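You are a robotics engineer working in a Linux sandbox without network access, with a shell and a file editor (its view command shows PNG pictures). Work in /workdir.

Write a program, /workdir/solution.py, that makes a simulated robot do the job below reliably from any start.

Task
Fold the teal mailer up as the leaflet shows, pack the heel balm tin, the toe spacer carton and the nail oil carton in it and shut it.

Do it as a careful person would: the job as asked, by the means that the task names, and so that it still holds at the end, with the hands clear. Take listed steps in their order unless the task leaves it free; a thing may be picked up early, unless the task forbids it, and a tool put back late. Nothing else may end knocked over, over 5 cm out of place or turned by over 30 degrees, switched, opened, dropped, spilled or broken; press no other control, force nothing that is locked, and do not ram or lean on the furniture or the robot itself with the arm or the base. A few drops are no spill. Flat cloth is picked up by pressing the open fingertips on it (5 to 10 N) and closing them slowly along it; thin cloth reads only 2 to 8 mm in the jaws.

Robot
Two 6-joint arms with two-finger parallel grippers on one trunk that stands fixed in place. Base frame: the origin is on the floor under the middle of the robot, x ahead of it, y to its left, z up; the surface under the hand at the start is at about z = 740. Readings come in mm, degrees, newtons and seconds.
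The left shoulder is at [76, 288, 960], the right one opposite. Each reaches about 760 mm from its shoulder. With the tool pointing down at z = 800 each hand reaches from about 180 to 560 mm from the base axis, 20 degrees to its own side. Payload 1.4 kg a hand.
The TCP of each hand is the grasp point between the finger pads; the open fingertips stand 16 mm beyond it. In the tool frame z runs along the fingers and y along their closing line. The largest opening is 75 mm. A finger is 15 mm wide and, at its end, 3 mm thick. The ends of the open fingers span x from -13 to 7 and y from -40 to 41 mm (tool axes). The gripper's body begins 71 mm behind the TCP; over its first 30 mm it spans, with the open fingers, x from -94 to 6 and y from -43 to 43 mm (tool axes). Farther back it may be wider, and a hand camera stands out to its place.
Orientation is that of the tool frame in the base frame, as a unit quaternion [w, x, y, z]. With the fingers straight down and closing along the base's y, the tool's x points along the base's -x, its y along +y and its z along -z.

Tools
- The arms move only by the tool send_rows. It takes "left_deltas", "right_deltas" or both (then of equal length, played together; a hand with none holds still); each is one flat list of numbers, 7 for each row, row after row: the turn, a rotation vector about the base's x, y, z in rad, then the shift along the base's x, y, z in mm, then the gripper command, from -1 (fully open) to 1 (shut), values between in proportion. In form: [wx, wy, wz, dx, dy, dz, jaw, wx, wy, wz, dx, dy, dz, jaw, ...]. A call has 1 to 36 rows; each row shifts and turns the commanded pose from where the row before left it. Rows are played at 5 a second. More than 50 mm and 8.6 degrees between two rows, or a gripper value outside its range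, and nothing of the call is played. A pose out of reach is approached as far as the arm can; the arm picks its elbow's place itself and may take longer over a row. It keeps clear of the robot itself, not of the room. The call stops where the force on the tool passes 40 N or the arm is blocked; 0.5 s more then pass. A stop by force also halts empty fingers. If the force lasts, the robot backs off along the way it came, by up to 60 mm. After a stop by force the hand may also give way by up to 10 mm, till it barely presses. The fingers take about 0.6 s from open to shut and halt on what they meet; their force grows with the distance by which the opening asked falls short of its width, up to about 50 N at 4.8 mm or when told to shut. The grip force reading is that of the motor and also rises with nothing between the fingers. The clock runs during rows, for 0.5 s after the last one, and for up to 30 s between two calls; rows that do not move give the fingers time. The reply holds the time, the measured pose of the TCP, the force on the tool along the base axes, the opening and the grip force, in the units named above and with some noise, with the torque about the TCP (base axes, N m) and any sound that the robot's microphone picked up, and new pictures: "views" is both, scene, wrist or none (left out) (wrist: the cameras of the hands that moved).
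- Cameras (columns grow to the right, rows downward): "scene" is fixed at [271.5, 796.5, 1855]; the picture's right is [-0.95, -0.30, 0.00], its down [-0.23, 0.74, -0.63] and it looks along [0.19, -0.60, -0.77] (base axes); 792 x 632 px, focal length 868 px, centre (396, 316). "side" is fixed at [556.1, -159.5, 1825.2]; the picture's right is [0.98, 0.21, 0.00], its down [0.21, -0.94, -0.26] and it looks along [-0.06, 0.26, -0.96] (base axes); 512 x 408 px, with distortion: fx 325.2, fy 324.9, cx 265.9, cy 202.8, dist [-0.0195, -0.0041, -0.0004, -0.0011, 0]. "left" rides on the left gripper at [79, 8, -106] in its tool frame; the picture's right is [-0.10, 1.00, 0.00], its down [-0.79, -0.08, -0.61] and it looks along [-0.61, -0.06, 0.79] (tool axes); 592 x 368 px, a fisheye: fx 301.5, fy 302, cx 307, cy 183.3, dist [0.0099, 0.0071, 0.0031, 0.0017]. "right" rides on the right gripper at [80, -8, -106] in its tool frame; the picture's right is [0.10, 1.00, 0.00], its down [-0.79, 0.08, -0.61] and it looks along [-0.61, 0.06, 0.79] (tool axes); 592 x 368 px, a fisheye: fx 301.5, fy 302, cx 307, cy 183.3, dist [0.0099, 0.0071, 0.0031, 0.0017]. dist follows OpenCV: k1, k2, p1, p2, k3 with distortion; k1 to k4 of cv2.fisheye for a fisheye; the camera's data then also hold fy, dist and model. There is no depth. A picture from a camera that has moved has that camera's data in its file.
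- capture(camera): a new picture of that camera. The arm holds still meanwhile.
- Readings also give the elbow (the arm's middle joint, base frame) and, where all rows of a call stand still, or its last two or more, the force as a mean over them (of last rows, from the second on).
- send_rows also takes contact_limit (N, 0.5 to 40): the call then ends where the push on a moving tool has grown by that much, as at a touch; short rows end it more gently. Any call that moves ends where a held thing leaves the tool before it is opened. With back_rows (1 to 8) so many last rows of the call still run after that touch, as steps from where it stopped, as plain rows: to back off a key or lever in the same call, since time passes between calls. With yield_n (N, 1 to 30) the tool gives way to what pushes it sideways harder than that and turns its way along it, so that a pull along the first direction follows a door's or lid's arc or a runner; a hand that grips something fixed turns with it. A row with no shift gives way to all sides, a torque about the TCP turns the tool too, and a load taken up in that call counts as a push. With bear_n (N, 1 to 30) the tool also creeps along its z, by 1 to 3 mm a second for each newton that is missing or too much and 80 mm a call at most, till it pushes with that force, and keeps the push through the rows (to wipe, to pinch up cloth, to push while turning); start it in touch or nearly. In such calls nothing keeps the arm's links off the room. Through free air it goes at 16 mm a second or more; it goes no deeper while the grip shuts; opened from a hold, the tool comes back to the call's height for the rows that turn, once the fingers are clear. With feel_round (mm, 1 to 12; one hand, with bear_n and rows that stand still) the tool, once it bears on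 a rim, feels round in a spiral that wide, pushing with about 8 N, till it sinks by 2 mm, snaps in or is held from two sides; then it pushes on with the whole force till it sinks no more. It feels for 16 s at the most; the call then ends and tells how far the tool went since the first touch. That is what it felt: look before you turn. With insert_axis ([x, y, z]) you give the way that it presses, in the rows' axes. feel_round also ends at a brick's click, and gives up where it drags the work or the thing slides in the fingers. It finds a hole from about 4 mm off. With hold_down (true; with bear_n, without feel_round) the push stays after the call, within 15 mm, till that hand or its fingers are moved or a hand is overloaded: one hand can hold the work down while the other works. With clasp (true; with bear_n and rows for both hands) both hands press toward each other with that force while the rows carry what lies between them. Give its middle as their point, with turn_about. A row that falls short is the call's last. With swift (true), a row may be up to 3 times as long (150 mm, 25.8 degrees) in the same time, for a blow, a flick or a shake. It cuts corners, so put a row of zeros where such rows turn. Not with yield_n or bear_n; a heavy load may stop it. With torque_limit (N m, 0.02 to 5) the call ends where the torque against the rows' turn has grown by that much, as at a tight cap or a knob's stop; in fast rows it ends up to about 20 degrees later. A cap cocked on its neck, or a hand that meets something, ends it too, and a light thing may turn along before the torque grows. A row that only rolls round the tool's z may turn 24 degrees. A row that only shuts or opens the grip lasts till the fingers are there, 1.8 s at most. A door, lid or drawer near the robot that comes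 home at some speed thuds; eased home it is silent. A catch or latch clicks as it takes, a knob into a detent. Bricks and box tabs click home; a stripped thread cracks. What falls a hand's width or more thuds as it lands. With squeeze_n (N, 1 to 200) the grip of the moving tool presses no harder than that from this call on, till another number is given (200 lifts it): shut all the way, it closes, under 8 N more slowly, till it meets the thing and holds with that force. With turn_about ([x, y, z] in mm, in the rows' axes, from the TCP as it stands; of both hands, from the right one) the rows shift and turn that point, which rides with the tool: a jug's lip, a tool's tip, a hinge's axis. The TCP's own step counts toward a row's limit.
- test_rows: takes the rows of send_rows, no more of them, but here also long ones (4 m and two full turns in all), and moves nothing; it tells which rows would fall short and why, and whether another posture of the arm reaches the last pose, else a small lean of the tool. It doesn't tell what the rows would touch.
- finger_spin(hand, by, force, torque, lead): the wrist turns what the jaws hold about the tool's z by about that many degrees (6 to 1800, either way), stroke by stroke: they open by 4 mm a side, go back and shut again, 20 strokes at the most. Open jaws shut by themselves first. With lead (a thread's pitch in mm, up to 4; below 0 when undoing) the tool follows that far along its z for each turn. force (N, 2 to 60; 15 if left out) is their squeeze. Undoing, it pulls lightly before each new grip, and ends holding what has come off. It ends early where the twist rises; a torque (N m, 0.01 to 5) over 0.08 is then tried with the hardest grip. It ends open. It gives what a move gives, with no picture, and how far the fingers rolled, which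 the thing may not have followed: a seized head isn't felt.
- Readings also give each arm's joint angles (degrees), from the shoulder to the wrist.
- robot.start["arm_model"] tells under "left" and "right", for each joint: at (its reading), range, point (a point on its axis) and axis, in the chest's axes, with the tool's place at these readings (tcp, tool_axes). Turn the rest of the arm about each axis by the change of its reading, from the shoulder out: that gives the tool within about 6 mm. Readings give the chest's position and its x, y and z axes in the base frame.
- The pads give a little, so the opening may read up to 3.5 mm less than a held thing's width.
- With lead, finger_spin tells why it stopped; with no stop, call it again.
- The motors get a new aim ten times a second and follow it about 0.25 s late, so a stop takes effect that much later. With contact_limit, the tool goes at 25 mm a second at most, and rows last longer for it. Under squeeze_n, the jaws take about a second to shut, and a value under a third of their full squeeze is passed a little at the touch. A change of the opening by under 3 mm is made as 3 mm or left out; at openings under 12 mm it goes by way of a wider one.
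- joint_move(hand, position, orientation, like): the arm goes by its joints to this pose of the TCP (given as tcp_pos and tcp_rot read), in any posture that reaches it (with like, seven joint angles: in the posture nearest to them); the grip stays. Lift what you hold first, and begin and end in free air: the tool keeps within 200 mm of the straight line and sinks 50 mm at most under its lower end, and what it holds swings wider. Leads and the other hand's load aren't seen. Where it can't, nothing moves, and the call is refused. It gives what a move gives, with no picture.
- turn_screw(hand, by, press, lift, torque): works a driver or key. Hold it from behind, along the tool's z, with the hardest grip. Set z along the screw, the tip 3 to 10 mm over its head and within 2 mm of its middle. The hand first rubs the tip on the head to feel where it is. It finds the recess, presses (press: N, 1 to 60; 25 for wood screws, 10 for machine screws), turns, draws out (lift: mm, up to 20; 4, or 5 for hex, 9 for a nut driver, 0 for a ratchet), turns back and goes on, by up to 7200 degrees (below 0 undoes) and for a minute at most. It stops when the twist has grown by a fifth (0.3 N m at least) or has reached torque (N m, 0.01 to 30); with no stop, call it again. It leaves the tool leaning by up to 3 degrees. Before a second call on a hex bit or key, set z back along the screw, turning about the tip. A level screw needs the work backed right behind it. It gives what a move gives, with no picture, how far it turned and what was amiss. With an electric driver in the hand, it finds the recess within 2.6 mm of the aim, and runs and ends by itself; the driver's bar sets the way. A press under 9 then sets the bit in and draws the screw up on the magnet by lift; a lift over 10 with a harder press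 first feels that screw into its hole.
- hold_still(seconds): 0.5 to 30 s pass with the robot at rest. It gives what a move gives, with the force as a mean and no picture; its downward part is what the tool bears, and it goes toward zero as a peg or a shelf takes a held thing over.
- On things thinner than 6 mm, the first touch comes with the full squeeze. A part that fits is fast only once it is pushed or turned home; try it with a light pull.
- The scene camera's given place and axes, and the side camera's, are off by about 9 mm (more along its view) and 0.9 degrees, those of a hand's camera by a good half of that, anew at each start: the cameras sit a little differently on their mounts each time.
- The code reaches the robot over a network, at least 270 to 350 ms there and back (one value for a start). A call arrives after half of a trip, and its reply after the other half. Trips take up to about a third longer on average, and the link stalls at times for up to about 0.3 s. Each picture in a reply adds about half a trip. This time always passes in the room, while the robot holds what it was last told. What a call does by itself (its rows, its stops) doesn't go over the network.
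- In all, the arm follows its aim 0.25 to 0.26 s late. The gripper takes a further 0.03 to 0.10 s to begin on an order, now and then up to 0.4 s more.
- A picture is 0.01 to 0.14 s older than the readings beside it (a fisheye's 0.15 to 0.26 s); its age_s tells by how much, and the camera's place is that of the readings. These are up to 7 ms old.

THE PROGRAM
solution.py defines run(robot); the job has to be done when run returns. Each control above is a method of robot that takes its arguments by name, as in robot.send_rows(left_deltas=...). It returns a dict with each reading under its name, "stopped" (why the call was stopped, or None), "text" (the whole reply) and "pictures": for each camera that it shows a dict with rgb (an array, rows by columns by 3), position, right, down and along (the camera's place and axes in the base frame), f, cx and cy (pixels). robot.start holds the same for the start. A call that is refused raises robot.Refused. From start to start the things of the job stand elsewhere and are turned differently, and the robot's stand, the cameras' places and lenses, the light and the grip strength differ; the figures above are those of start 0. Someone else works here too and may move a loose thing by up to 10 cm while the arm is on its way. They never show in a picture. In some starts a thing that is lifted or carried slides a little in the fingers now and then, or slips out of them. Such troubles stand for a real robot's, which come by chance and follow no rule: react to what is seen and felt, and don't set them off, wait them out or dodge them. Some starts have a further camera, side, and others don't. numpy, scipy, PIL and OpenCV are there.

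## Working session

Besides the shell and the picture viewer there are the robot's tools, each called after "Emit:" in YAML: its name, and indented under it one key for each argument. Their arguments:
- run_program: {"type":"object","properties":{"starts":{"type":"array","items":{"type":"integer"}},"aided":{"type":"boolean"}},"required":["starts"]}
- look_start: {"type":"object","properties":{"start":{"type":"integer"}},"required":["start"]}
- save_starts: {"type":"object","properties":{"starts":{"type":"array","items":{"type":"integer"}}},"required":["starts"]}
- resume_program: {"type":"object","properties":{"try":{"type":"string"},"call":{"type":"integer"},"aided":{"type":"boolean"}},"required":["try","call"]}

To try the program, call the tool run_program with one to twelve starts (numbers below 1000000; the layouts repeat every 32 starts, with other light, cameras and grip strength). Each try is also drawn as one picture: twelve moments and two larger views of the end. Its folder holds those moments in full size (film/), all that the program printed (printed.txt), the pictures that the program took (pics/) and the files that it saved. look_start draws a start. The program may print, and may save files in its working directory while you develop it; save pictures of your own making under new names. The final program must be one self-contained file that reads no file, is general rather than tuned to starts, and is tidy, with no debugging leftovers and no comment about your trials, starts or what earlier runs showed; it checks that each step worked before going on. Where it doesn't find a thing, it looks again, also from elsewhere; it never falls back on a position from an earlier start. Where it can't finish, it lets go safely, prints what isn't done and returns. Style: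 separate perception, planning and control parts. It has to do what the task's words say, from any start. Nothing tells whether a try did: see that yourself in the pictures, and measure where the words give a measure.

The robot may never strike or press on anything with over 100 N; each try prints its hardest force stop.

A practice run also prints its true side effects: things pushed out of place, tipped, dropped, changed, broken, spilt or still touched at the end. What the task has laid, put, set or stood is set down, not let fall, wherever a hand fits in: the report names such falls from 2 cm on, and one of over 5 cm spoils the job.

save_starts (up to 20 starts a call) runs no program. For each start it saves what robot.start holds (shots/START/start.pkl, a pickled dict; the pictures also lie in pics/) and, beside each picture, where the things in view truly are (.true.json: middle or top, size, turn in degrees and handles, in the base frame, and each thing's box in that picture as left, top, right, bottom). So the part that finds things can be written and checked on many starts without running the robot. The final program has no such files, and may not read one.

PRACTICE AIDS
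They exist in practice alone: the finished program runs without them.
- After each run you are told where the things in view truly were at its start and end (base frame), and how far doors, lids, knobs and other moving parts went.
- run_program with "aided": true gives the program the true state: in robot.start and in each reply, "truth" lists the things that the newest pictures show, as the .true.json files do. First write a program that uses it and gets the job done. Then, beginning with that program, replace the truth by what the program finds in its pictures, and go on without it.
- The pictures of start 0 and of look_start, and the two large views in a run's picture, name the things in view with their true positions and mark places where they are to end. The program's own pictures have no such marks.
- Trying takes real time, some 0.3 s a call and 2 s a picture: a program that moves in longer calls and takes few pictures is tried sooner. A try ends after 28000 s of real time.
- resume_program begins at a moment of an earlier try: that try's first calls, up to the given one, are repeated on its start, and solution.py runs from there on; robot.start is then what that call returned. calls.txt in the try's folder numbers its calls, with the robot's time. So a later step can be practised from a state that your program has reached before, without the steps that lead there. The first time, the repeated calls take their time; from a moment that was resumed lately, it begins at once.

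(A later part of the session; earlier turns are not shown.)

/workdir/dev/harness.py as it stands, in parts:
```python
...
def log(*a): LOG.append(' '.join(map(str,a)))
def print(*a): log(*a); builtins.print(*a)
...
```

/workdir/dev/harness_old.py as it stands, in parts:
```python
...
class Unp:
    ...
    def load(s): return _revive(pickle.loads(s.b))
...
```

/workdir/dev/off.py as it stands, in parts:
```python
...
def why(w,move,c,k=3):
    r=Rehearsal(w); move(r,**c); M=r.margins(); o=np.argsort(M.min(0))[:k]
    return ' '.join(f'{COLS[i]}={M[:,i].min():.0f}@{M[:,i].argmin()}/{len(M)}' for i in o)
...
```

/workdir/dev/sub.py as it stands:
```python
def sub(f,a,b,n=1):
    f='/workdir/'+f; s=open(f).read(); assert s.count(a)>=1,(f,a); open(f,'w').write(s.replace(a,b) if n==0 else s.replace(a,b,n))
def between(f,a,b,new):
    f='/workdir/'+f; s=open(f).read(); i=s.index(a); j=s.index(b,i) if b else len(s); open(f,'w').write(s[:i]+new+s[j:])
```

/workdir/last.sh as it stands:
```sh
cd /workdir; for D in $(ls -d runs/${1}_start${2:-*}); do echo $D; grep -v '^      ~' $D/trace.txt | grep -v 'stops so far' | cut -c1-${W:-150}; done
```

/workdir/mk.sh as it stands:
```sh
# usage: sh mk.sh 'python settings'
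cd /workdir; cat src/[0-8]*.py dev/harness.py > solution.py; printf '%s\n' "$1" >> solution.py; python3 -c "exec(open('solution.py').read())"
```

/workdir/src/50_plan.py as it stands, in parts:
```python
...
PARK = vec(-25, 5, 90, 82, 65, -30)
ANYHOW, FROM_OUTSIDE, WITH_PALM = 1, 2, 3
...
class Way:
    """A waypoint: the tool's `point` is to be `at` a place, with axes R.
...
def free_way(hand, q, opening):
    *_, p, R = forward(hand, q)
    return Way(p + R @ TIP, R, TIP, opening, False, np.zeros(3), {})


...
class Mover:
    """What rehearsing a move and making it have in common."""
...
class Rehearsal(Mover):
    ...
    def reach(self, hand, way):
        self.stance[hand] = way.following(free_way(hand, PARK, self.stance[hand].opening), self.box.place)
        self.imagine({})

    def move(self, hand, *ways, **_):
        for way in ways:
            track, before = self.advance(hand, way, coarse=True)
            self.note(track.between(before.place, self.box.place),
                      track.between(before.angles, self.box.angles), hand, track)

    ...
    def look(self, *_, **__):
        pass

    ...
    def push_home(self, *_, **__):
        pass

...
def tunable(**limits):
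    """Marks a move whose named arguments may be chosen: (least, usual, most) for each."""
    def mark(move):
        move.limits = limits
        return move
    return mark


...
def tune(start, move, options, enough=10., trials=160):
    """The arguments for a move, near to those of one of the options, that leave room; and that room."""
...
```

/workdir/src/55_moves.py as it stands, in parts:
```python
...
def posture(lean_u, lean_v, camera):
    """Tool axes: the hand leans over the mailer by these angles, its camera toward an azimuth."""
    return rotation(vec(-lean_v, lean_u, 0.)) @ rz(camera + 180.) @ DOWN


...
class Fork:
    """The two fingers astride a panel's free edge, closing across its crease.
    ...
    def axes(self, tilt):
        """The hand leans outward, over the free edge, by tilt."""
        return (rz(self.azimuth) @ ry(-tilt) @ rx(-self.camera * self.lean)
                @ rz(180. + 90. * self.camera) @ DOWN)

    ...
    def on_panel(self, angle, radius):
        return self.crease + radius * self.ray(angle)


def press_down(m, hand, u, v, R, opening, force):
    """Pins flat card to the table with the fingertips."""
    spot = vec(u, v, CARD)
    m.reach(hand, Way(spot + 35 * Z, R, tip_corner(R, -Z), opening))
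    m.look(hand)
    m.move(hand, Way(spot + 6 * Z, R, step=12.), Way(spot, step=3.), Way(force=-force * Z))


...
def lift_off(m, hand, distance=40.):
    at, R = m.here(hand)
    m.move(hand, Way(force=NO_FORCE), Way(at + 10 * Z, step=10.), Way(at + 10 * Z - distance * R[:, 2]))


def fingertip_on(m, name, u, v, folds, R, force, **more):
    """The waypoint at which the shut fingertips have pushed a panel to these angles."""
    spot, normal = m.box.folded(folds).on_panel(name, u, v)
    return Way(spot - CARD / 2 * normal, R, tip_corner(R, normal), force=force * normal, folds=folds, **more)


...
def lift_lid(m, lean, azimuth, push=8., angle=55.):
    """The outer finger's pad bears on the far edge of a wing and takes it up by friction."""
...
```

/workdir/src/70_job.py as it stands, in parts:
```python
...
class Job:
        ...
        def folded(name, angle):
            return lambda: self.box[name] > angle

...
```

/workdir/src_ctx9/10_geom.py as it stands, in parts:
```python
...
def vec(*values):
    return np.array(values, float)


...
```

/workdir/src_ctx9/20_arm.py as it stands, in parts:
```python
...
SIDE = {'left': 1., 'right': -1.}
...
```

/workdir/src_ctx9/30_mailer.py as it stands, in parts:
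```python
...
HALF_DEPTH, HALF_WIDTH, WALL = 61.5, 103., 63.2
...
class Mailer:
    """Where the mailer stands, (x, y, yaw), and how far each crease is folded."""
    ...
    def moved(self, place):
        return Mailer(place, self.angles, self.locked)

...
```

```bash
cd /workdir && sed -n '/^def inverse/,$p' src/20_arm.py | sed -n '28,200p'; cat dev/x_pin.py | head -30
```

```text
    levers = (moved[:, 1:] - moved[:, :1]) / 1000. / np.radians(0.01)
    return apply(levers, force) / JOINT_STIFFNESS


def hand_shape():
    """Balls that stand for the hand: centres, radii and the finger (0: none) of each."""
    balls = []
    depth = (0, 16, 36, 46, 61, 78)
    back_edge, thickness = (-6, -20, -48, -62, -94, -94), (3, 7, 14, 18, 24, 24)
    for finger, d in itertools.product((1, -1), (0, 6, 12, 19, 27, 36, 46, 56, 68)):
        back, half = np.interp(d, depth, back_edge), np.interp(d, depth, thickness) / 2
        for x in np.linspace(7 - half, back + half, 2 + d // 19):
            balls.append((x, finger * half, 16 - d, half, finger))
    balls += [(x, y, -78, 17, 0) for x in (-9, -32, -55, -79) for y in (-28, 0, 28)]
    balls += [(-44, 0, z, 34, 0) for z in (-115, -140, -166, -185)]
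    balls += [(x, 0, z, r, 0) for x, z, r in ((5, -135, 9), (20, -131, 8), (35, -127, 8),
                                              (50, -122, 8), (63, -118, 8), (83, -111, 20))]
    balls = np.array(balls, float)
    return balls[:, :3], balls[:, 3], balls[:, 4]


HAND_CENTRES, HAND_RADII, HAND_FINGER = hand_shape()
RADII = np.r_[HAND_RADII, [34., 34., 36., 42.], [40.] * 7, [40.] * 5]
IS_FINGER = np.r_[HAND_FINGER != 0, [False] * 16]
IS_CAMERA = np.r_[HAND_CENTRES[:, 0] > 10., [False] * 16]
FROM_TIP = np.r_[16. - HAND_CENTRES[:, 2], [300.] * 16]
IS_HAND = (FROM_TIP < 100.) & ~IS_CAMERA


def arm_balls(hand, q, opening):
    """Centres of the balls that cover hand and arm, for a stack of postures."""
    start, elbow, wrist, centre, p, R = forward(hand, q)
    local = HAND_CENTRES + opening[:, None, None] / 2 * HAND_FINGER[:, None] * Y
    across = heading(90. - SIDE[hand] * q[:, 0])
    motor, above = np.cross(unit(centre - wrist), across), np.cross(unit(wrist - elbow), across)
    links = [a[:, None] + (b - a)[:, None] * np.arange(1, n + 1)[:, None] / n for a, b, n in (
        (centre, centre + 74. * motor, 2), (centre, wrist, 2),
        (wrist + 10. * above, elbow + 25. * above, 7), (elbow, start, 5))]
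    return np.concatenate([local @ transposed(R) + p[:, None]] + links, 1)


def gap_to_trunk(balls):
    """Room between each ball of hand and wrist and the plate that carries the arms."""
    b = balls[:, :-12]
    ahead = np.maximum(b[..., 0] - np.where(IS_CAMERA[:-12], 150., 183.), 0.)
    return np.hypot(ahead, np.maximum(b[..., 2] - 880., 0.)) - RADII[:-12] - 12.


def gap_between_arms(a, b):
    """Room between the arms beyond what the robot itself insists on."""
    big = RADII > 6.
    a, b, r = a[:, big], b[:, big], (RADII + np.where(IS_CAMERA, 4., 12.))[big]
    square = (a * a).sum(2)[:, :, None] + (b * b).sum(2)[:, None] - 2 * a @ transposed(b)
    return (np.sqrt(np.maximum(square, 0.)) - r[:, None] - r).min((1, 2))


import os; os.environ['OPENBLAS_NUM_THREADS']='1'
exec(open('/workdir/dev/top.py').read().split("if __name__")[0])
@tunable(x=(400,420,450),y=(0,120,260),yaw=(20,90,135),u=(-35,-20,50),v=(70,130,228),lu=(-60,0,60),lv=(-30,40,65),cam=(-90,90,450),**lift_lid.limits,**set_back_wall.limits)
def allb(m,x,y,yaw,s,u,v,lu,lv,cam,**k):
    m.box.place=vec(x,y,yaw); R=posture(lu,s*lv,cam); spot=vec(u,s*v,CARD)
    m.reach('right',Way(spot+30*Z,R,tip_corner(R,-Z),0.)); m.move('right',Way(spot),Way(force=-20*Z))
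    lift_lid(m,**{n:k[n] for n in lift_lid.limits}); m.box['back']=18; m.box['lid']=0
    set_back_wall(m,angle=155,**{n:k[n] for n in set_back_wall.limits})
allb.limits['first_along']=(-80,20,85); allb.limits['last_along']=(-85,20,85)
b=Mailer(vec(0,0,0)); b['front']=76
m=Mover(b,{h:free_way(h,PARK,40.) for h in SIDE},[])
for n in('x','y','yaw'): allb.limits.pop(n)
allb.limits['lv']=(-45,0,45)
for pl in eval(sys.argv[1]):
    c,room=tune(m,allb,[dict(zip(['x','y','yaw','u','v','lu','lv','cam'],(*pl,-15,180,-50,-8,115)),s=-1)],enough=8.,trials=300)
    m2=Mover(b.moved(vec(*pl)).folded({'front':20}),dict(m.stance),[]); _,r2=tune(m2,set_front_wall,[dict(hand='left',camera=1,angle=150.)])
    print(pl,why(m,allb,c,2),' '.join(f'{v:.0f}' for v in list(c.values())[:11]),'front',round(r2),flush=True)
```

```bash
cd /workdir && cat > /tmp/e.py <<'E'
exec(open('/workdir/dev/sub.py').read())
between('src/55_moves.py','@tunable(u=(-35, -18, 10), v=(-225','@tunable(lean=(-25, 0, 45), azimuth','''@tunable(u=(-25, -20, -14), v=(0, 25, 60), lean_u=(-42, -33, -28), lean_v=(-30, 12, 30), camera=(70, 94, 110))
def pin_for_lid(m, u, v, lean_u, lean_v, camera):
    """The right hand pins the base, leaning away from the lid, which will come to lie against it."""
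    touch = dict.fromkeys(('front', 'lid', 'tuck', 'left wing', 'right wing'), WITH_PALM)
    press_down(m, 'right', u, v, posture(-14., lean_v, camera), 0., 22.)
    m.move('right', Way(R=posture(lean_u, lean_v, camera), touch=touch, folds={'front': min(m.box['front'], 100. + lean_u)}))
    m.grips['right'] = unpin, posture(-14., lean_v, camera)


def unpin(m, hand, R):
    m.move(hand, Way(R=R, force=-10 * Z))
    lift_off(m, hand, 90.)


''')
between('src/55_moves.py','@tunable(first_lean=(-25, 20, 35)','def sweep_limits','''@tunable(first_lean=(-25, 16, 35), last_lean=(-25, 10, 35), first_along=(10, 50, 70), last_along=(10, 50, 70),
         last_tilt=(10, 30, 45))
def set_back_wall(m, first_lean, last_lean, first_along, last_along, last_tilt, angle):
    """From behind the lid, folds the back wall so far over that it springs back to upright."""
    def pushing(wall, moment):
        lean, along = (np.interp(wall, (45., 115.), ends) for ends in ((first_lean, last_lean), (first_along, last_along)))
        u = np.interp(wall, (30., 55., 72., 85., 100., 120.), (280., 268., 225., 185., 150., 122.))
        R = Fork('back', -1, lean, 0.).axes(np.clip(132. - wall, last_tilt, 52.))
        return fingertip_on(m, 'back', u, along, {'back': wall, 'lid': min(112. - wall, 0.)}, R,
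                            moment / (u - HALF_DEPTH), step=16.)

    def aside(wall):
        return Way(pushing(wall, 0.).at + (20 * X if wall > 60. else -22 * Z))

    first = pushing(m.box['back'], 0.)
    m.reach('left', Way(first.at + 55 * X - 18 * Z, first.R, first.point, 0.,
                        touch=dict.fromkeys(('tuck', 'lid', 'back'), ANYHOW)))
    m.look('left')
    start = m.box['back']
    walls = [wall for wall in (35., 50., 62., 72., 85., 100., 112., 125., 140.) if wall > start + 7.]
    m.move('left', aside(start), *(pushing(wall, 170. + 2. * wall) for wall in walls), pushing(angle, 700.), still=1)
    m.push_home('left', m.box.on_panel('back', 122., 0.)[1], 22.)
    last = pushing(86., 0.)
    m.move('left', pushing(135., 200.), pushing(110., 80.), last,
           Way(last.at + 45 * X - 5 * Z, folds={'left back ear': -15., 'right back ear': -15.}))


''')
E
python3 /tmp/e.py && sh mk.sh "" && cat > dev/x_pin.py <<'E'
import os; os.environ['OPENBLAS_NUM_THREADS']='1'
exec(open('/workdir/dev/top.py').read().split("if __name")[0])
@tunable(**pin_for_lid.limits,**lift_lid.limits,**set_back_wall.limits)
def allb(m,**k):
    pin_for_lid(m,**{n:k[n] for n in pin_for_lid.limits})
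    lift_lid(m,**{n:k[n] for n in lift_lid.limits}); m.box['back']=15; m.box['lid']=0
    set_back_wall(m,angle=155,**{n:k[n] for n in set_back_wall.limits})
for pl in eval(sys.argv[1]):
    b=Mailer(vec(*pl)); b['front']=76
    m=Mover(b,{h:free_way(h,PARK,40.) for h in SIDE},[])
    c,room=tune(m,allb,[{}],enough=8.,trials=300)
    m2=Mover(b.moved(vec(*pl)).folded({'front':20}),dict(m.stance),[]); _,r2=tune(m2,set_front_wall,[dict(hand='left',camera=1,angle=150.)])
    print(pl,why(m,allb,c,2),' '.join(f'{v:.0f}' for v in list(c.values())),'front',round(r2),flush=True)
E
python3 dev/x_pin.py "[(420,120,100),(400,120,100),(400,120,90),(400,120,80)]" & python3 dev/x_pin.py "[(430,120,90),(400,200,90),(400,200,100),(400,50,90)]"; wait
```

```text
(420, 120, 100) Rbox=7@47/56 Lik=12@0/56 -21 23 -37 8 85 -5 184 10 8 48 51 31 front 12
(430, 120, 90) Rbox=5@47/56 Lik=12@0/56 -20 31 -38 13 80 -1 183 18 11 52 51 30 front 12
(400, 200, 90) Rbox=3@47/56 Lik=12@0/56 -20 27 -39 14 79 -1 184 27 10 51 53 29 front 12
(400, 120, 100) Rbox=5@47/56 Lbox=9@19/56 -21 26 -37 8 84 -12 182 1 11 46 51 31 front 12
(400, 200, 100) Rbox=3@47/56 Lik=3@27/56 -21 27 -36 14 80 -12 181 7 9 43 53 31 front 12
(400, 120, 90) Rbox=5@47/56 Lik=12@0/56 -20 25 -38 12 79 -2 185 17 11 50 50 31 front 12
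(400, 50, 90) Rbox=6@47/56 Lik=12@0/56 -20 25 -37 12 80 0 184 16 10 50 50 30 front 12
(400, 120, 80) Rbox=4@47/56 Lik=12@0/56 -22 23 -41 10 81 9 184 24 12 52 49 31 front 12
```

```bash
cd /workdir && python3 dev/x_pin.py "[(400,120,70),(400,120,60),(400,200,70)]" & python3 dev/x_pin.py "[(430,120,75),(400,200,80),(455,120,88)]"; wait
```

```text
(430, 120, 75) Rbox=2@47/56 Lik=12@0/56 -20 25 -40 16 77 -0 185 33 10 51 50 30 front 12
(400, 120, 70) Rbox=1@47/56 Lik=6@27/56 -21 20 -41 12 79 -0 186 35 5 51 50 29 front 12
(400, 200, 80) Lik=-5@27/56 Rbox=0@47/56 -20 25 -39 15 77 -0 185 35 9 59 50 33 front 12
(400, 120, 60) Lik=-40@27/56 Rbox=-26@46/56 -20 25 -34 13 91 0 185 35 11 70 50 30 front 12
(455, 120, 88) Rbox=4@47/56 Lik=12@0/56 -21 24 -39 9 83 9 185 18 10 51 50 31 front 12
(400, 200, 70) Lik=-42@27/56 Rbox=-27@46/56 -20 25 -33 13 93 -0 185 35 10 57 50 30 front 12
```

```bash
cd /workdir && sh last.sh 052 3 | sed -n '/# fold in the left/,$p' | cut -c1-140 | head -90
```

```text
# fold in the left ears @84 t=213 real=499
 = carry Rik=9@0/30 lean=9 along=55 tilt=13 left camera=1 [420 230 6]
   [87] look l 0.74 [383 26 80] err [-3 4 1] li=20(-15) TILT 4
   [97] look lr 0.91 [417 229 4] err [-2 3 0] fr=75(-2) li=20(-6) 
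# fold in the left ears @97 t=253 real=569
 = carry Rik=10@0/25 lean=8 along=-57 tilt=13 left camera=1 [420 230 6]
   [100] look l 0.94 [417 229 4] err [-3 3 0] RBE=-11(-2) 
   [110] look lr 0.92 [418 227 5] err [-1 3 0]  
# fold in the left ears @110 t=286 real=643
 = hold Lik=11@0/13 lean=30 along=-63 tilt=11 right camera=-1 
   [113] look r 0.92 [418 227 5] err [-2 3 0]  
 = fold_front_ear Lbox=11@11/18 first_u=-16 first_v=33 first_camera=102 last_u=-6 last_v=44 last_camera=120 side=1 angle=159 
   [120] look l 0.94 [420 229 5] err [-3 6 1] fr=86(+0) ba=79(+2) 
 = fold_back_ear Rbox=0@4/18 first_u=-4 first_v=35 first_camera=202 last_u=-29 last_v=35 last_camera=262 side=1 angle=159 
   [125] look l 0.92 [421 228 4] err [-3 5 1]  
   [131] look lr 0.91 [421 228 4] err [-3 3 0] ba=72(+1) LFE=84(-1) LBE=80(-3) 
# fold in the right ears @131 t=341 real=793
 = carry Rik=12@0/25 lean=10 along=0 tilt=13 left camera=1 [420 230 6]
   [137] look l 0.97 [422 229 4] err [-4 3 0] fr=76(+0) 
   [147] look lr 0.84 [421 227 6] err [-3 3 0]  
# fold in the right ears @147 t=378 real=863
 = hold Rik=12@0/13 lean=30 along=63 tilt=11 left camera=1 
   [150] look l 0.94 [421 227 6] err [-3 3 0]  
 = fold_front_ear Lbox=13@0/18 first_u=-11 first_v=40 first_camera=95 last_u=-1 last_v=44 last_camera=136 side=-1 angle=159 
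   [157] look r 0.90 [420 226 5] err [-3 4 0] fr=86(-1) 
 = fold_back_ear Lbox=2@4/18 first_u=-9 first_v=57 first_camera=186 last_u=-30 last_v=33 last_camera=251 side=-1 angle=159 
   [162] look r 0.91 [422 227 6] err [-4 1 -0]  
   [168] look lr 0.94 [421 227 6] err [-4 3 0] ba=66(+0) RFE=89(-6) RBE=80(+1) 
# lock the right side wall @168 t=432 real=995
 = stand_back_wall Lbox=-12@4/8 lean_u=0 lean_v=60 camera=239 side=-1 push=4 
   [171] look r 0.91 [421 227 6] err [-4 2 0]  
   [177] look lr 0.89 [420 226 5] err [-4 2 -0] ba=88(-0) li=16(-0) 
# lock the right side wall @177 t=451 real=1053
 = raise_side_wall Rblk=-5@3/21 lean=27 along=-8 side=-1 
   [181] look r 0.87 [420 226 5] err [-4 3 0]  
   [190] look lr 0.88 [420 227 5] err [-5 3 0] ba=83(+1) RO=39(+2) 
# lock the right side wall @190 t=478 real=1134
 = slide Lbox=10@4/9 left [380 110 0]
   [194] look lr 0.90 moved[3 6 1] [388 115 1] err [-5 2 0] RFE=89(-7) 
# lock the right side wall @194 t=485 real=1155
 = stand_back_wall Lbox=-28@4/8 REFUSED lean_u=12 lean_v=62 camera=179 side=-1 push=4 
lock the right side wall: there is no room to stand back wall
   [201] look lr 0.94 [388 114 0] err [-5 2 0] fr=76(-1) 
# lock the right side wall @201 t=497 real=1179
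 = hold Rik=12@0/13 lean=30 along=63 tilt=11 left camera=1 
   [204] look l 0.92 [388 114 0] err [-5 2 0]  
 = stand_back_wall Lbox=-21@4/8 lean_u=12 lean_v=62 camera=179 side=-1 push=6 
   [211] look r 0.89 [388 112 0] err [-5 1 0] fr=86(-14) 
   [217] look lr 0.85 [385 111 -1] err [-4 1 0] ba=87(+0) RBE=82(-7) 
# lock the right side wall @217 t=529 real=1264
 = roll_side_wall Rbox=-12@11/25 lean=49 along=34 first_lean=30 side=-1 
   [221] look r 0.75 [386 110 -1] err [-4 2 0]  
   TEXT 228 ['heard: click, click']
   [233] look lr 0.89 [386 110 -2] err [-4 2 0] RBE=90(+0) RO=90(+0) RT=85(-3) RI=95(+3) 
# lock the left side wall @233 t=567 real=1382
 = raise_side_wall Rbox=-6@1/21 lean=30 along=-8 side=1 
   [239] look l 0.93 [386 109 -2] err [-6 5 1] fr=90(+0) 
   [248] look lr 0.88 moved[8 -10 -2] [395 97 -3] err [-6 7 0]  
# lock the left side wall @248 t=599 real=1474
 = roll_side_wall Lbox=-12@11/26 lean=49 along=31 first_lean=31 side=1 
   [251] look l 0.90 [395 98 -3] err [-6 6 0] LO=31(+0) 
lock the left side wall: the left arm was stopped: stopped in row 12 (left hand): the force on the tool passed its limit at 41 N (the readin
   [272] look lr 0.92 moved[11 -7 -2] [405 91 -5] err [-6 5 1] LBE=75(-3) LO=13(+2) LT=72(-50) LI=18(+52) 
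# lock the left side wall @272 t=655 real=1636
 = hold Rbox=-5@4/13 lean=45 along=-51 tilt=11 right camera=-1 
   [276] look r 0.89 [406 91 -5] err [-6 4 1]  
 = fold_back_ear Lbox=-13@9/18 first_u=2 first_v=65 first_camera=224 last_u=-22 last_v=16 last_camera=266 side=1 angle=164 
   [284] look l 0.87 [410 89 -6] err [-5 5 1] LT=71(-46) LI=18(+46) 
   [291] look lr 0.85 [414 86 -8] err [-5 5 1] LBE=82(-3) 
# lock the left side wall @291 t=702 real=1766
 = raise_side_wall Rbox=-2@1/21 lean=31 along=-9 side=1 
   [295] look l 0.85 [414 86 -8] err [-5 5 1] LT=58(-19) LI=13(+37) 
   [305] look lr 0.92 moved[-8 1 2] [405 88 -6] err [-4 4 1]  
# lock the left side wall @305 t=730 real=1864
 = raise_side_wall Rbox=-1@1/21 lean=31 along=-9 side=1 
   [309] look l 0.93 [405 88 -6] err [-5 5 1]  
   [319] look lr 0.93 [404 89 -5] err [-4 3 0]  
# lock the left side wall @319 t=760 real=1962
 = raise_side_wall Rbox=-1@1/21 lean=31 along=-9 side=1 
   [323] look l 0.92 [404 89 -5] err [-4 4 1]  
   [333] look lr 0.93 [405 90 -5] err [-4 3 0]  
# lock the left side wall @333 t=791 real=2059
 = raise_side_wall Rbox=-2@1/21 lean=31 along=-9 side=1 
   [337] look l 0.93 [405 90 -5] err [-4 4 0]  
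   [347] look lr 0.92 [404 90 -5] err [-4 3 0]  
stopped
wall 10:24:42 11:00:45 calls 347 time 820.8 real 2163
```

```bash
cd /workdir && sh last.sh 052 8 | sed -n '/# fold in the left/,/# pack the toe/p' | grep -v "^#" | cut -c1-120 | sed 's/first_u.*side/side/' | head -90
```

```text
 = carry Rik=11@0/27 lean=10 along=0 tilt=13 left camera=1 [370 230 -3]
   [122] look l 0.66 [368 125 93] err [8 -2 -1] fr=59(+12) 
fold in the left ears: the left fingers stand 0 mm apart, not 0 to 9
   [131] look lr 0.89 [368 125 93] err [8 -0 -1]  
 = carry Rik=11@0/27 lean=10 along=0 tilt=13 left camera=1 [370 230 -3]
   [135] look l 0.86 [368 125 93] err [7 -0 -1]  
   [146] look lr 0.95 moved[-20 5 2] [342 238 -1] err [8 -3 -0] fr=76(-0) ba=81(+1) LBE=-30(-2) 
 = hold Lik=12@0/13 lean=30 along=-63 tilt=11 right camera=-1 
   [149] look r 0.93 [342 238 -1] err [7 -3 -1]  
 = fold_front_ear Lbox=11@5/18 side=1 angle=1
   [157] look l 0.95 [344 237 -2] err [7 -3 -0] fr=85(-0) 
 = fold_back_ear Lbox=7@3/18 side=1 angle=15
   [163] look l 0.95 [348 234 -3] err [7 -3 -1] LFE=91(+2) 
   [169] look lr 0.95 [348 234 -3] err [7 -4 -1] LBE=84(-1) 
 = hold Rik=12@0/13 lean=30 along=63 tilt=11 left camera=1 
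   [176] look l 0.95 [348 235 -4] err [7 -3 -1] fr=77(+0) 
 = fold_front_ear Rtrunk=14@0/18 side=-1 angle=
   [183] look r 0.91 moved[-10 2 1] [339 236 -3] err [7 -2 -1] fr=89(-1) 
 = fold_back_ear Rbox=8@12/18 side=-1 angle=
   [188] look r 0.92 [338 236 -3] err [7 -3 -0]  
   [194] look lr 0.95 [338 237 -3] err [8 -2 -1] ba=68(-0) RFE=88(-2) RBE=81(-1) 
 = stand_back_wall Rbox=7@3/8 lean_u=21 lean_v=62 camera=179 side=-1 push=4 
   [197] look r 0.89 [338 237 -3] err [7 -3 -1]  
   [203] look lr 0.93 moved[-7 0 -1] [330 236 -4] err [8 -2 -1] ba=92(+0) 
 = raise_side_wall Lik=-10@2/21 lean=23 along=-4 side=-1 
   TEXT 205 ["right hand out of reach, approached as far as the arm can: row 14 (row 14: the arm would meet the robot's 
   [208] look r 0.79 moved[-11 1 0] [319 236 -4] err [7 -1 -1]  
   TEXT 210 ["right hand out of reach, approached as far as the arm can: row 1 (row 1: the arm would meet the robot's bo
lock the right side wall: the right arm was stopped: out of reach
   TEXT 211 ["right hand out of reach, approached as far as the arm can: row 1 (row 1: the arm would meet the robot's bo
letting go: the right arm was stopped: out of reach
   TEXT 212 ["right hand out of reach, approached as far as the arm can: row 1 (row 1: the arm would meet the robot's bo
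letting go: the right arm was stopped: out of reach
   TEXT 213 ["right hand out of reach, approached as far as the arm can: row 1 (row 1: the arm would meet the robot's bo
letting go: the right arm was stopped: out of reach
 = slide Lbox=11@7/9 left [390 150 -0]
   [218] look lr 0.87 moved[-7 1 -1] [376 153 -0] err [7 -2 -1]  
 = slide Lbox=9@0/11 left [370 230 -3]
   [222] look lr 0.92 [359 237 -2] err [8 -2 -1]  
 = raise_side_wall Lik=-1@2/21 lean=28 along=-10 side=-1 
   [226] look r 0.86 moved[-6 2 -1] [353 238 -3] err [8 -1 -1]  
   [235] look lr 0.92 [351 241 -2] err [8 -2 -1] ba=85(+1) 
 = roll_side_wall arms=9@23/25 lean=49 along=34 first_lean=29 side=-1 
   [239] look r 0.85 [348 241 -2] err [7 -1 -1] RO=39(+0) 
   TEXT 246 ['heard: click, click']
   [251] look lr 0.90 [347 243 -2] err [7 -1 -0] RBE=90(+0) RO=90(-0) RT=89(-7) RI=92(+6) 
 = raise_side_wall Rbox=10@1/21 lean=30 along=-8 side=1 
   [259] look l 0.92 [348 245 -2] err [6 -2 -0] RT=89(-7) RI=92(+6) 
   [268] look lr 0.94 [351 246 -3] err [7 -3 -1] RT=89(-7) RI=92(+6) TILT 1
 = roll_side_wall Lbox=10@13/25 lean=49 along=35 first_lean=29 side=1 
   [272] look l 0.91 [351 246 -3] err [7 -3 -1] LO=40(+0) RT=89(-7) RI=92(+6) TILT 1
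lock the left side wall: the left arm was stopped: stopped in row 8 (left hand): the force on the tool passed its limit 
   [288] look lr 0.93 [355 246 -4] err [6 -4 -1] ba=89(+0) LBE=90(-6) LO=90(+0) LT=91(-3) LI=89(+3) 
 = carry Rik=12@0/25 lean=28 along=55 tilt=11 left camera=1 [370 90 0]
   [292] look l 0.85 [355 246 -4] err [6 -4 -1] LBE=90(-7) 
   [303] look lr 0.91 [366 94 1] err [6 -4 -1] LBE=90(-7) 
 = hold Rbox=11@3/13 lean=29 along=-63 tilt=14 right camera=-1 
   [306] look r 0.91 [366 94 1] err [6 -3 -0] LT=91(-6) RI=91(+7) 
 = roll_side_wall Ltab=-9@6/23 lean=49 along=34 first_lean=24 side=1 
   [314] look l 0.94 [367 94 1] err [5 -2 -1] LBE=90(-8) RI=91(+7) TILT 1
   [323] look lr 0.92 moved[3 -17 -3] [369 78 -2] err [5 -3 -1] LT=90(-8) LI=89(+9) RI=92(+6) 
```

```bash
cd /workdir && sh last.sh 052 18 | sed -n '/# fold in the left/,/# pack the toe/p' | grep -v "^#" | cut -c1-120 | sed 's/first_u.*side/side/' | head -64
```

```text
 = carry Rik=9@0/30 lean=22 along=-57 tilt=10 left camera=1 [420 70 0]
   [76] look l 0.76 [456 116 88] err [4 -2 -1] fr=59(+1) ba=83(+12) li=23(-18) RBE=-5(-3) RW=-16(+16) 
   [86] look lr 0.77 [416 71 2] err [4 -3 -0] fr=76(-0) li=22(-12) tu=1(+10) 
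 = hold Lik=11@0/13 lean=30 along=-63 tilt=11 right camera=-1 
   [89] look r 0.86 [416 71 2] err [3 -2 -0] ba=78(+5) li=22(-8) RW=-16(+15) tu=1(+6) 
 = fold_front_ear Lbox=12@11/18 side=1 angle=
   [96] look l 0.75 [418 72 2] err [3 -3 -1] fr=86(-1) 
 = fold_back_ear Rbox=-3@4/21 side=1 angle=1
   [101] look l 0.81 [419 72 1] err [3 -3 -1]  
   [107] look lr 0.81 [418 72 2] err [3 -3 -1] ba=67(+1) LFE=89(-2) LBE=80(-3) RW=-16(+14) 
 = hold Rik=12@0/13 lean=30 along=63 tilt=11 left camera=1 
   [113] look l 0.92 [418 73 2] err [3 -3 -1] fr=77(+0) 
 = fold_front_ear Lbox=14@0/18 side=-1 angle=1
   [120] look r 0.84 [416 73 2] err [3 -4 -1] fr=86(-2) 
 = fold_back_ear Rblk=11@2/18 side=-1 angle=
   [125] look r 0.91 [417 73 3] err [2 -4 -1]  
   [131] look lr 0.90 [417 73 3] err [2 -4 -1] ba=63(-0) RFE=89(+2) RBE=82(+0) 
 = stand_back_wall Lbox=-22@4/8 lean_u=6 lean_v=63 camera=180 side=-1 push=4 
   [135] look r 0.91 [417 73 3] err [2 -5 -1]  
   [142] look lr 0.87 [415 71 2] err [1 -4 -1] ba=82(+0) li=17(+1) TILT 1
 = raise_side_wall Lbox=4@0/21 lean=29 along=-8 side=-1 
   [146] look r 0.89 [415 71 2] err [0 -4 -1]  
   [155] look lr 0.90 [415 72 2] err [-1 -4 -1]  TILT 2
 = stand_back_wall Lbox=-30@4/8 REFUSED lean_u=11 lean_v=62 camera=179 side=-1 push=4 
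lock the right side wall: there is no room to stand back wall
   [162] look lr 0.88 [417 71 2] err [-1 -4 -1]  
 = hold Rik=12@0/13 lean=30 along=63 tilt=11 left camera=1 
   [165] look l 0.92 [417 71 2] err [0 -4 -1] fr=77(+0) 
 = stand_back_wall Lbox=-24@4/8 lean_u=10 lean_v=62 camera=180 side=-1 push=6 
   [173] look r 0.86 [413 70 2] err [0 -5 -1] fr=87(-2) ba=78(+1) RO=39(+1) TILT 1
   [179] look lr 0.83 moved[-6 -1 -2] [409 68 0] err [-2 -4 -2] fr=92(-6) ba=84(+3) TILT 6
 = slide Lbox=-7@3/9 REFUSED left [420 70 -0]
 = carry Lik=12@0/25 lean=10 along=0 tilt=13 right camera=-1 [420 70 -0]
   [185] look r 0.90 moved[-8 3 0] [400 70 -1] err [-1 -3 -1] fr=77(+1) ba=81(+0) 
   [195] look lr 0.82 [424 74 1] err [-1 -4 -1]  
 = hold Rik=12@0/13 lean=30 along=63 tilt=11 left camera=1 
   [198] look l 0.91 [424 73 1] err [0 -4 -1] ba=78(-0) 
 = stand_back_wall Lbox=-25@4/8 lean_u=9 lean_v=63 camera=180 side=-1 push=6 
   [206] look r 0.86 [423 73 1] err [0 -5 -1] fr=86(-2) 
   [212] look lr 0.88 [422 71 -0] err [1 -4 -1] ba=82(-0) 
 = roll_side_wall Rbox=-1@9/25 lean=50 along=30 first_lean=32 side=-1 
   [216] look r 0.83 [422 71 0] err [1 -4 -1]  
   TEXT 223 ['heard: click, click']
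   [228] look lr 0.77 [422 71 0] err [0 -3 -1] ba=87(-1) RBE=90(+0) RO=90(-0) RT=80(+2) RI=101(-3) 
 = raise_side_wall Rbox=3@0/21 lean=31 along=-9 side=1 
   [234] look l 0.90 [423 71 0] err [1 -3 -1] fr=89(+1) 
   [243] look lr 0.88 moved[6 -10 -1] [428 61 -1] err [1 -3 -0]  
 = roll_side_wall Lbox=-9@10/26 lean=50 along=26 first_lean=32 side=1 
   [246] look l 0.92 [428 62 -1] err [1 -3 -0] LO=31(+0) 
   TEXT 250 ['stopped in row 15 (left hand): the held thing left the tool; the commanded pose is now the measured one']
   TEXT 251 ['stopped in row 9 (left hand): the held thing left the tool; the commanded pose is now the measured one']
lock the left side wall: the tabs do not click home
   [277] look lr 0.89 [426 68 1] err [-0 -3 -1] LO=18(+1) LT=26(-12) LI=61(+10) 
 = hold Rbox=1@4/13 lean=-10 along=-27 tilt=11 right camera=-1 
   [281] look r 0.80 [426 68 1] err [-0 -3 -1]  
 = raise_side_wall arms=-28@14/21 REFUSED lean=29 along=-16 side=1 
lock the left side wall: there is no room to raise side wall
   TEXT 288 ['right hand out of reach, approached as far as the arm can: row 4 (row 4: joint 4 at its end (1 is at the s
   TEXT 289 ['right hand out of reach, approached as far as the arm can: row 2 (row 2: joint 4 at its end (1 is at the s
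   [293] look lr 0.86 [426 67 1] err [0 -3 -0]  
 = hold Rbox=-3@0/13 lean=-17 along=-64 tilt=11 right camera=-1 
   TEXT 294 ['right hand out of reach, approached as far as the arm can: row 1 (row 1: joint 4 at its end (1 is at the s
lock the left side wall: the right arm was stopped: out of reach
   [299] look lr 0.87 [427 66 2] err [1 -3 -1]  
```

```bash
cd /workdir && cat dev/calls.py | head -20; python3 dev/calls.py 052:8 273 284 | cut -c1-200;  python3 dev/calls.py 052:3 252 268 | cut -c1-200; cat > /tmp/b.py <<'E'
import pickle,sys
for r in sys.argv[1:]:
    L=pickle.load(open(f'/workdir/runs/{r.replace(":","_start")}/log.pkl','rb')); last=None
    for c,name,k,rep,p in L:
        for t in rep.get('truth',[]):
            if t['name']=='order board':
                v=(*t['centre'][:2],t['yaw'])
                if last is None or max(abs(a-b) for a,b in zip(v,last))>1.5: print(r,c,v); last=v
E
cp /tmp/b.py dev/boardmoves.py; python3 dev/boardmoves.py 052:8 052:3 052:18
```

```text
import sys,pickle,glob,numpy as np
np.set_printoptions(precision=1,suppress=True,linewidth=200)
d=sorted(glob.glob(f'/workdir/runs/{sys.argv[1].replace(":","_start")}{"" if ":" in sys.argv[1] else "*"}'))[0]
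for c,name,k,r,p in pickle.load(open(d+'/log.pkl','rb')):
    if int(sys.argv[2])<=c<=int(sys.argv[3]) and name!='capture':
        for h in('left','right'):
            if h+'_deltas' in k:
                D=np.reshape(k[h+'_deltas'],(-1,7)); print(c,h[0],len(D),'sum',D[:,3:6].sum(0),'jaw',round(D[-1,6],2),k.get('squeeze_n',''),'pos',r[h+'_tcp_pos'],'F',r[h+'_force'],'w',r[h+'_width'],r[h+'_grasp_force'])
273 l 11 sum [   9.6 -133.5   37.1] jaw 1.0  pos [368.0, 348.8, 863.2] F [2.3, 4.0, -0.4] w 0.0 35.8
274 l 7 sum [  7.4 -16.6 -83.9] jaw -0.71  pos [381.1, 325.7, 790.2] F [-0.3, 0.7, 3.7] w 63.8 0.7
275 l 6 sum [  3.3   5.1 -35.7] jaw 0.17  pos [386.9, 333.5, 760.3] F [-7.3, -0.1, 16.3] w 31.6 0.8
276 l 22 sum [ 6.7  2.7 -0.7] jaw 0.39  pos [388.6, 334.4, 761.0] F [-11.1, 3.8, 26.1] w 26.5 19.8
277 l 4 sum [ 6.9  4.4 16. ] jaw 0.39  pos [389.4, 336.6, 762.0] F [-2.0, -0.7, 4.8] w 24.5 9.0
278 l 4 sum [ 1.3  4.2 -0.3] jaw 1.0 200.0 pos [390.5, 342.1, 763.1] F [-3.3, 0.6, 2.2] w 8.4 52.3
279 l 12 sum [-59.3 -11.8 -57. ] jaw 1.0 12.0 pos [393.6, 341.8, 762.8] F [-1.5, 0.0, 2.3] w 9.2 14.3
280 l 4 sum [-0.  0.  0.] jaw 0.11  pos [393.3, 341.7, 762.4] F [-2.0, -0.5, 2.7] w 33.2 0.0
281 l 5 sum [-39.8   1.   53.5] jaw 0.11  pos [353.1, 343.6, 811.2] F [3.2, 0.6, -1.4] w 33.2 0.0
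282 r 4 sum [-0. -0. -0.] jaw 0.13  pos [379.3, 143.7, 773.4] F [-0.8, 0.1, 0.1] w 32.6 0.1
283 r 5 sum [-41.6   2.3  54.6] jaw 0.13  pos [335.1, 141.4, 816.1] F [1.1, 2.4, -2.4] w 32.6 0.1
284 l 12 sum [-37.2  23.4 212.1] jaw 0.11  pos [310.7, 365.4, 1021.4] F [-1.5, -2.9, -1.5] w 33.2 0.2
252 l 12 sum [   6.8 -149.4   64.5] jaw 1.0  pos [409.5, 242.8, 863.5] F [0.5, 13.0, 1.7] w 0.0 35.1
253 l 7 sum [ 11.1 -17.2 -71. ] jaw -0.71  pos [426.6, 193.0, 821.6] F [-1.1, 2.3, 4.0] w 63.6 0.6
254 l 6 sum [  5.    2.1 -29. ] jaw 0.17  pos [428.2, 208.6, 790.0] F [-2.0, 5.1, 7.2] w 31.8 3.7
255 l 22 sum [ 6.5 -0.6  2.5] jaw 0.39  pos [428.1, 208.2, 789.7] F [-5.5, 3.4, 8.9] w 27.3 25.4
256 l 4 sum [ 0.8  3.5 12.1] jaw 0.39  pos [427.3, 208.6, 792.4] F [0.4, 2.5, -0.8] w 25.5 16.1
257 l 4 sum [-2.3  5.  -1.2] jaw 1.0 200.0 pos [425.5, 211.5, 794.7] F [-2.8, 1.8, 6.0] w 19.2 41.0
258 l 12 sum [-59.4  18.9 -69.4] jaw 1.0 12.0 pos [424.5, 214.0, 784.0] F [-15.7, 3.4, 29.4] w 21.3 15.4
259 l 10 sum [ 62.8 -26.7  72. ] jaw 0.39  pos [426.4, 205.1, 790.1] F [2.3, 2.8, -1.4] w 30.0 5.4
260 l 4 sum [-3.5  7.8 -2.6] jaw 1.0 200.0 pos [425.0, 206.1, 794.9] F [-2.9, 0.5, 4.8] w 19.8 43.0
261 l 14 sum [-76.6  24.4 -80.8] jaw 1.0 9.0 pos [431.1, 206.1, 794.9] F [-1.8, 0.2, 2.5] w 21.6 8.4
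262 l 4 sum [-0.  0. -0.] jaw -0.22  pos [429.5, 205.1, 791.8] F [-0.2, 0.1, 1.0] w 45.3 0.5
263 l 5 sum [-44.5  -0.3  48.1] jaw -0.22  pos [381.8, 205.6, 833.2] F [2.4, 0.3, -2.4] w 45.3 0.2
264 r 4 sum [-0. -0. -0.] jaw 0.13  pos [420.1, -2.9, 777.7] F [0.0, 0.0, 0.9] w 32.4 0.1
265 r 5 sum [-42.4   4.5  51.6] jaw 0.13  pos [376.7, 3.1, 822.8] F [2.5, 2.6, -1.6] w 32.4 0.1
266 l 13 sum [-55.1 162.3 183.4] jaw -0.22  pos [321.7, 366.9, 1015.3] F [-1.5, -2.1, -2.3] w 45.3 0.0
267 l 3 sum [0. 0. 0.] jaw -0.22  pos [321.7, 366.9, 1015.3] F [-2.5, -1.8, -1.9] w 45.3 0.2
268 r 15 sum [ -48.4 -369.   194.1] jaw 0.13  pos [326.3, -367.1, 1019.9] F [-1.4, 1.7, -1.5] w 32.4 0.1
052:8 53 (419.0, -99.0, -70.0)
052:8 224 (444.0, -145.0, -79.0)
052:3 1 (339.0, -92.0, -95.0)
052:3 266 (339.0, -98.0, -98.0)
052:18 1 (551.0, -240.0, 175.0)
```

```bash
cd /workdir && python3 - <<'E'
import pickle,re
for r,cs in (('052_start8',(205,209,210,211,214)),('052_start18',(288,289,294)),('052_start2',(91,))):
  for c,name,k,rep,p in pickle.load(open(f'runs/{r}/log.pkl','rb')):
    if c in cs: print(c,[l[:330] for l in rep['text'].split('\n') if not re.match(r'(time_s|left_|right_|chest)',l)], rep['left_tcp_pos'],rep['right_tcp_pos'],rep['right_joint angles'])
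E
grep "~2[01]" runs/052_start8/trace.txt | sed -n 1,14p
```

```text
205 ["right hand out of reach, approached as far as the arm can: row 14 (row 14: the arm would meet the robot's body; short by 7.0 mm and 1.0 degrees)", "right joints allow a turn about the tool's z of: [60.0, -180.0]"] [262.4, 293.9, 782.5] [309.3, -45.2, 795.7] [29.4, 26.8, 0.0, 154.2, -51.2, 66.5, 56.2]
209 ["left joints allow a turn about the tool's z of: [0.0, -250.0]"] [269.8, 303.2, 795.5] [309.3, -45.1, 795.7] [29.4, 26.7, 0.0, 154.2, -51.2, 66.6, 56.2]
210 ["right hand out of reach, approached as far as the arm can: row 1 (row 1: the arm would meet the robot's body; short by 22.0 mm and 1.0 degrees)", "right joints allow a turn about the tool's z of: [60.0, -180.0]"] [269.8, 303.2, 795.4] [309.3, -45.1, 795.7] [29.4, 26.7, 0.0, 154.2, -51.2, 66.6, 56.2]
211 ["right hand out of reach, approached as far as the arm can: row 1 (row 1: the arm would meet the robot's body; short by 16.0 mm and 0.0 degrees)", "right joints allow a turn about the tool's z of: [60.0, -180.0]"] [269.8, 303.2, 795.4] [309.3, -45.1, 795.7] [29.4, 26.7, 0.0, 154.2, -51.2, 66.6, 56.2]
214 ["right joints allow a turn about the tool's z of: [160.0, -90.0]"] [269.7, 303.2, 795.4] [321.2, -361.8, 1023.5] [-24.6, 4.0, 0.0, 91.7, 81.0, 64.4, -28.8]
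288 ['right hand out of reach, approached as far as the arm can: row 4 (row 4: joint 4 at its end (1 is at the shoulder); short by 8.0 mm and 0.0 degrees)', "right joints allow a turn about the tool's z of: [0.0, -80.0]"] [315.1, 357.7, 1026.1] [362.2, 52.8, 830.7] [53.9, 71.6, 0.0, 27.3, 86.8, 93.3, -37.1]
289 ['right hand out of reach, approached as far as the arm can: row 2 (row 2: joint 4 at its end (1 is at the shoulder); short by 11.0 mm and 1.0 degrees)', "right joints allow a turn about the tool's z of: [10.0, -80.0]"] [315.1, 357.7, 1026.1] [309.9, 17.9, 878.0] [56.4, 55.5, 0.0, 49.5, 87.4, 92.4, -34.9]
294 ['right hand out of reach, approached as far as the arm can: row 1 (row 1: joint 4 at its end (1 is at the shoulder); short by 31.0 mm and 4.0 degrees)', "right joints allow a turn about the tool's z of: [10.0, -80.0]"] [315.1, 357.7, 1026.1] [308.7, 20.4, 880.5] [56.7, 55.6, 0.0, 48.8, 87.8, 92.4, -34.6]
91 ["left hand out of reach, approached as far as the arm can: row 8 (row 8: the arm would meet the robot's body; short by 16.0 mm and 3.0 degrees)", "left joints allow a turn about the tool's z of: [80.0, -160.0]"] [305.5, 380.2, 797.1] [595.3, 83.2, 756.9] [27.1, 78.6, 0.0, 46.3, 3.7, 58.2, 14.2]
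      ~200 travel r at [20 -595 271] short [2 1 2] w 0.0
      ~204 move l at [-62 63 29] short [10 8 3] w 2.2
      ~206 travel r at [-4 -262 47] short [-4 5 3] w 0.0
      ~209 move l at [-51 69 35] short [6 7 -2] w 2.2
      ~210 move r at [16 -272 44] short [0 0 0] w 0.0
      ~211 move r at [16 -272 44] short [0 0 0] w 0.0
      ~212 move r at [16 -272 44] short [0 0 0] w 0.0
      ~213 move r at [16 -272 44] short [0 0 0] w 0.0
      ~214 travel r at [43 -595 271] short [2 0 2] w 0.0
      ~215 move l at [-61 63 29] short [5 6 3] w 2.2
      ~219 move l at [-61 63 29] short [5 4 1] w 2.2
```

```bash
cd /workdir && cat > /tmp/c.py <<'E'
import pickle,re,sys,numpy as np
np.set_printoptions(precision=0,suppress=True)
for r in sys.argv[1:]:
  L=pickle.load(open(f'/workdir/runs/{r}/log.pkl','rb')); S=pickle.load(open(f'/workdir/shots/{r.split("start")[1]}/start.pkl','rb'))
  C={h:np.array(S[h+'_tcp_pos']) for h in('left','right')}; watch={}
  for c,name,k,rep,p in L:
    if name!='send_rows': continue
    for h in C:
        if h+'_deltas' in k: C[h]=C[h]+np.reshape(k[h+'_deltas'],(-1,7))[:,3:6].sum(0)
    if rep['stopped']:
        print(r,c,'STOP',rep['stopped'][:60],[x for x in k if 'deltas' in x],{h:C[h]-rep[h+'_tcp_pos'] for h in C})
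        for h in C: C[h]=np.array(rep[h+'_tcp_pos']); watch[h]=1
    elif 'short by' in rep['text']:
        print(r,c,'SHORT',re.findall(r'(\w+) hand out of',rep['text']),re.findall(r'short by ([\d.]+)',rep['text']),{h:C[h]-rep[h+'_tcp_pos'] for h in C})
        for h in C:
            if h+'_deltas' in k: watch[h]=1
    else:
        for h in list(watch):
            if h+'_deltas' in k and rep[h+'_tcp_pos'][2]>980: print('   ',c,h,'cmd-read',C[h]-rep[h+'_tcp_pos']); watch.pop(h)
E
python3 /tmp/c.py 052_start18 052_start8 052_start3 052_start2 052_start7
```

```text
052_start18 250 STOP stopped in row 15 (left hand): the held thing left the tool; ['left_deltas'] {'left': array([-12., -36., -14.]), 'right': array([-26.,   8., -26.])}
052_start18 251 STOP stopped in row 9 (left hand): the held thing left the tool;  ['left_deltas', 'right_deltas'] {'left': array([-12., -39., -13.]), 'right': array([-27.,  10., -27.])}
    271 left cmd-read [2. 9. 1.]
    273 right cmd-read [ 6. -3.  6.]
052_start18 288 SHORT ['right'] ['8.0'] {'left': array([2., 9., 1.]), 'right': array([21., 27., 21.])}
052_start18 289 SHORT ['right'] ['11.0'] {'left': array([2., 9., 1.]), 'right': array([  18., -383.,  155.])}
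052_start18 294 SHORT ['right'] ['31.0'] {'left': array([2., 9., 1.]), 'right': array([ 68., -20., -42.])}
    296 right cmd-read [ 70. -23. -41.]
052_start18 315 SHORT ['left'] ['11.0'] {'left': array([  2., 139., -26.]), 'right': array([ 66., -21., -57.])}
    316 left cmd-read [ -2. 140. -26.]
052_start18 329 SHORT ['left'] ['10.0'] {'left': array([ -2., 169.,  -5.]), 'right': array([ 67., -19., -58.])}
052_start18 330 SHORT ['left'] ['22.0'] {'left': array([-68., 225., 203.]), 'right': array([ 67., -19., -58.])}
    335 left cmd-read [-68. 228. 199.]
052_start8 25 STOP stopped in row 13 (left hand): the held thing left the tool; ['left_deltas'] {'left': array([ 48., -21., -60.]), 'right': array([-0.,  0.,  4.])}
    26 right cmd-read [-0. -0.  3.]
    28 left cmd-read [-5.  2. 10.]
052_start8 205 SHORT ['right'] ['7.0'] {'left': array([-12.,   9.,   5.]), 'right': array([-9.,  4., -2.])}
052_start8 210 SHORT ['right'] ['22.0'] {'left': array([-11.,   4.,   6.]), 'right': array([-16.,  58., -36.])}
052_start8 211 SHORT ['right'] ['16.0'] {'left': array([-11.,   4.,   6.]), 'right': array([-40.,  22.,  13.])}
052_start8 212 SHORT ['right'] ['16.0'] {'left': array([-11.,   4.,   6.]), 'right': array([-63., -14.,  62.])}
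052_start8 213 SHORT ['right'] ['16.0'] {'left': array([-11.,   4.,   6.]), 'right': array([-86., -50., 112.])}
    214 right cmd-read [-85. -50. 119.]
052_start8 279 STOP stopped in row 8 (left hand): the force on the tool passed i ['left_deltas'] {'left': array([-65.,  -4., -51.]), 'right': array([-102.,  -66.,   77.])}
    284 left cmd-read [6. 1. 7.]
    285 right cmd-read [1. 0. 4.]
052_start3 261 STOP stopped in row 12 (left hand): the force on the tool passed  ['left_deltas'] {'left': array([-88.,  16., -89.]), 'right': array([-28.,   6., -30.])}
    266 left cmd-read [10.  1. 11.]
    268 right cmd-read [ 5. -1.  5.]
052_start2 91 SHORT ['left'] ['16.0'] {'left': array([ -8.,  -9., -16.]), 'right': array([ -91.,  -65., -153.])}
    95 left cmd-read [ -6.  -7. -13.]
052_start7 80 SHORT ['left'] ['8.0'] {'left': array([ -5.,  -5., -11.]), 'right': array([ -85.,  -62., -146.])}
    91 left cmd-read [-5.  3. -4.]
```

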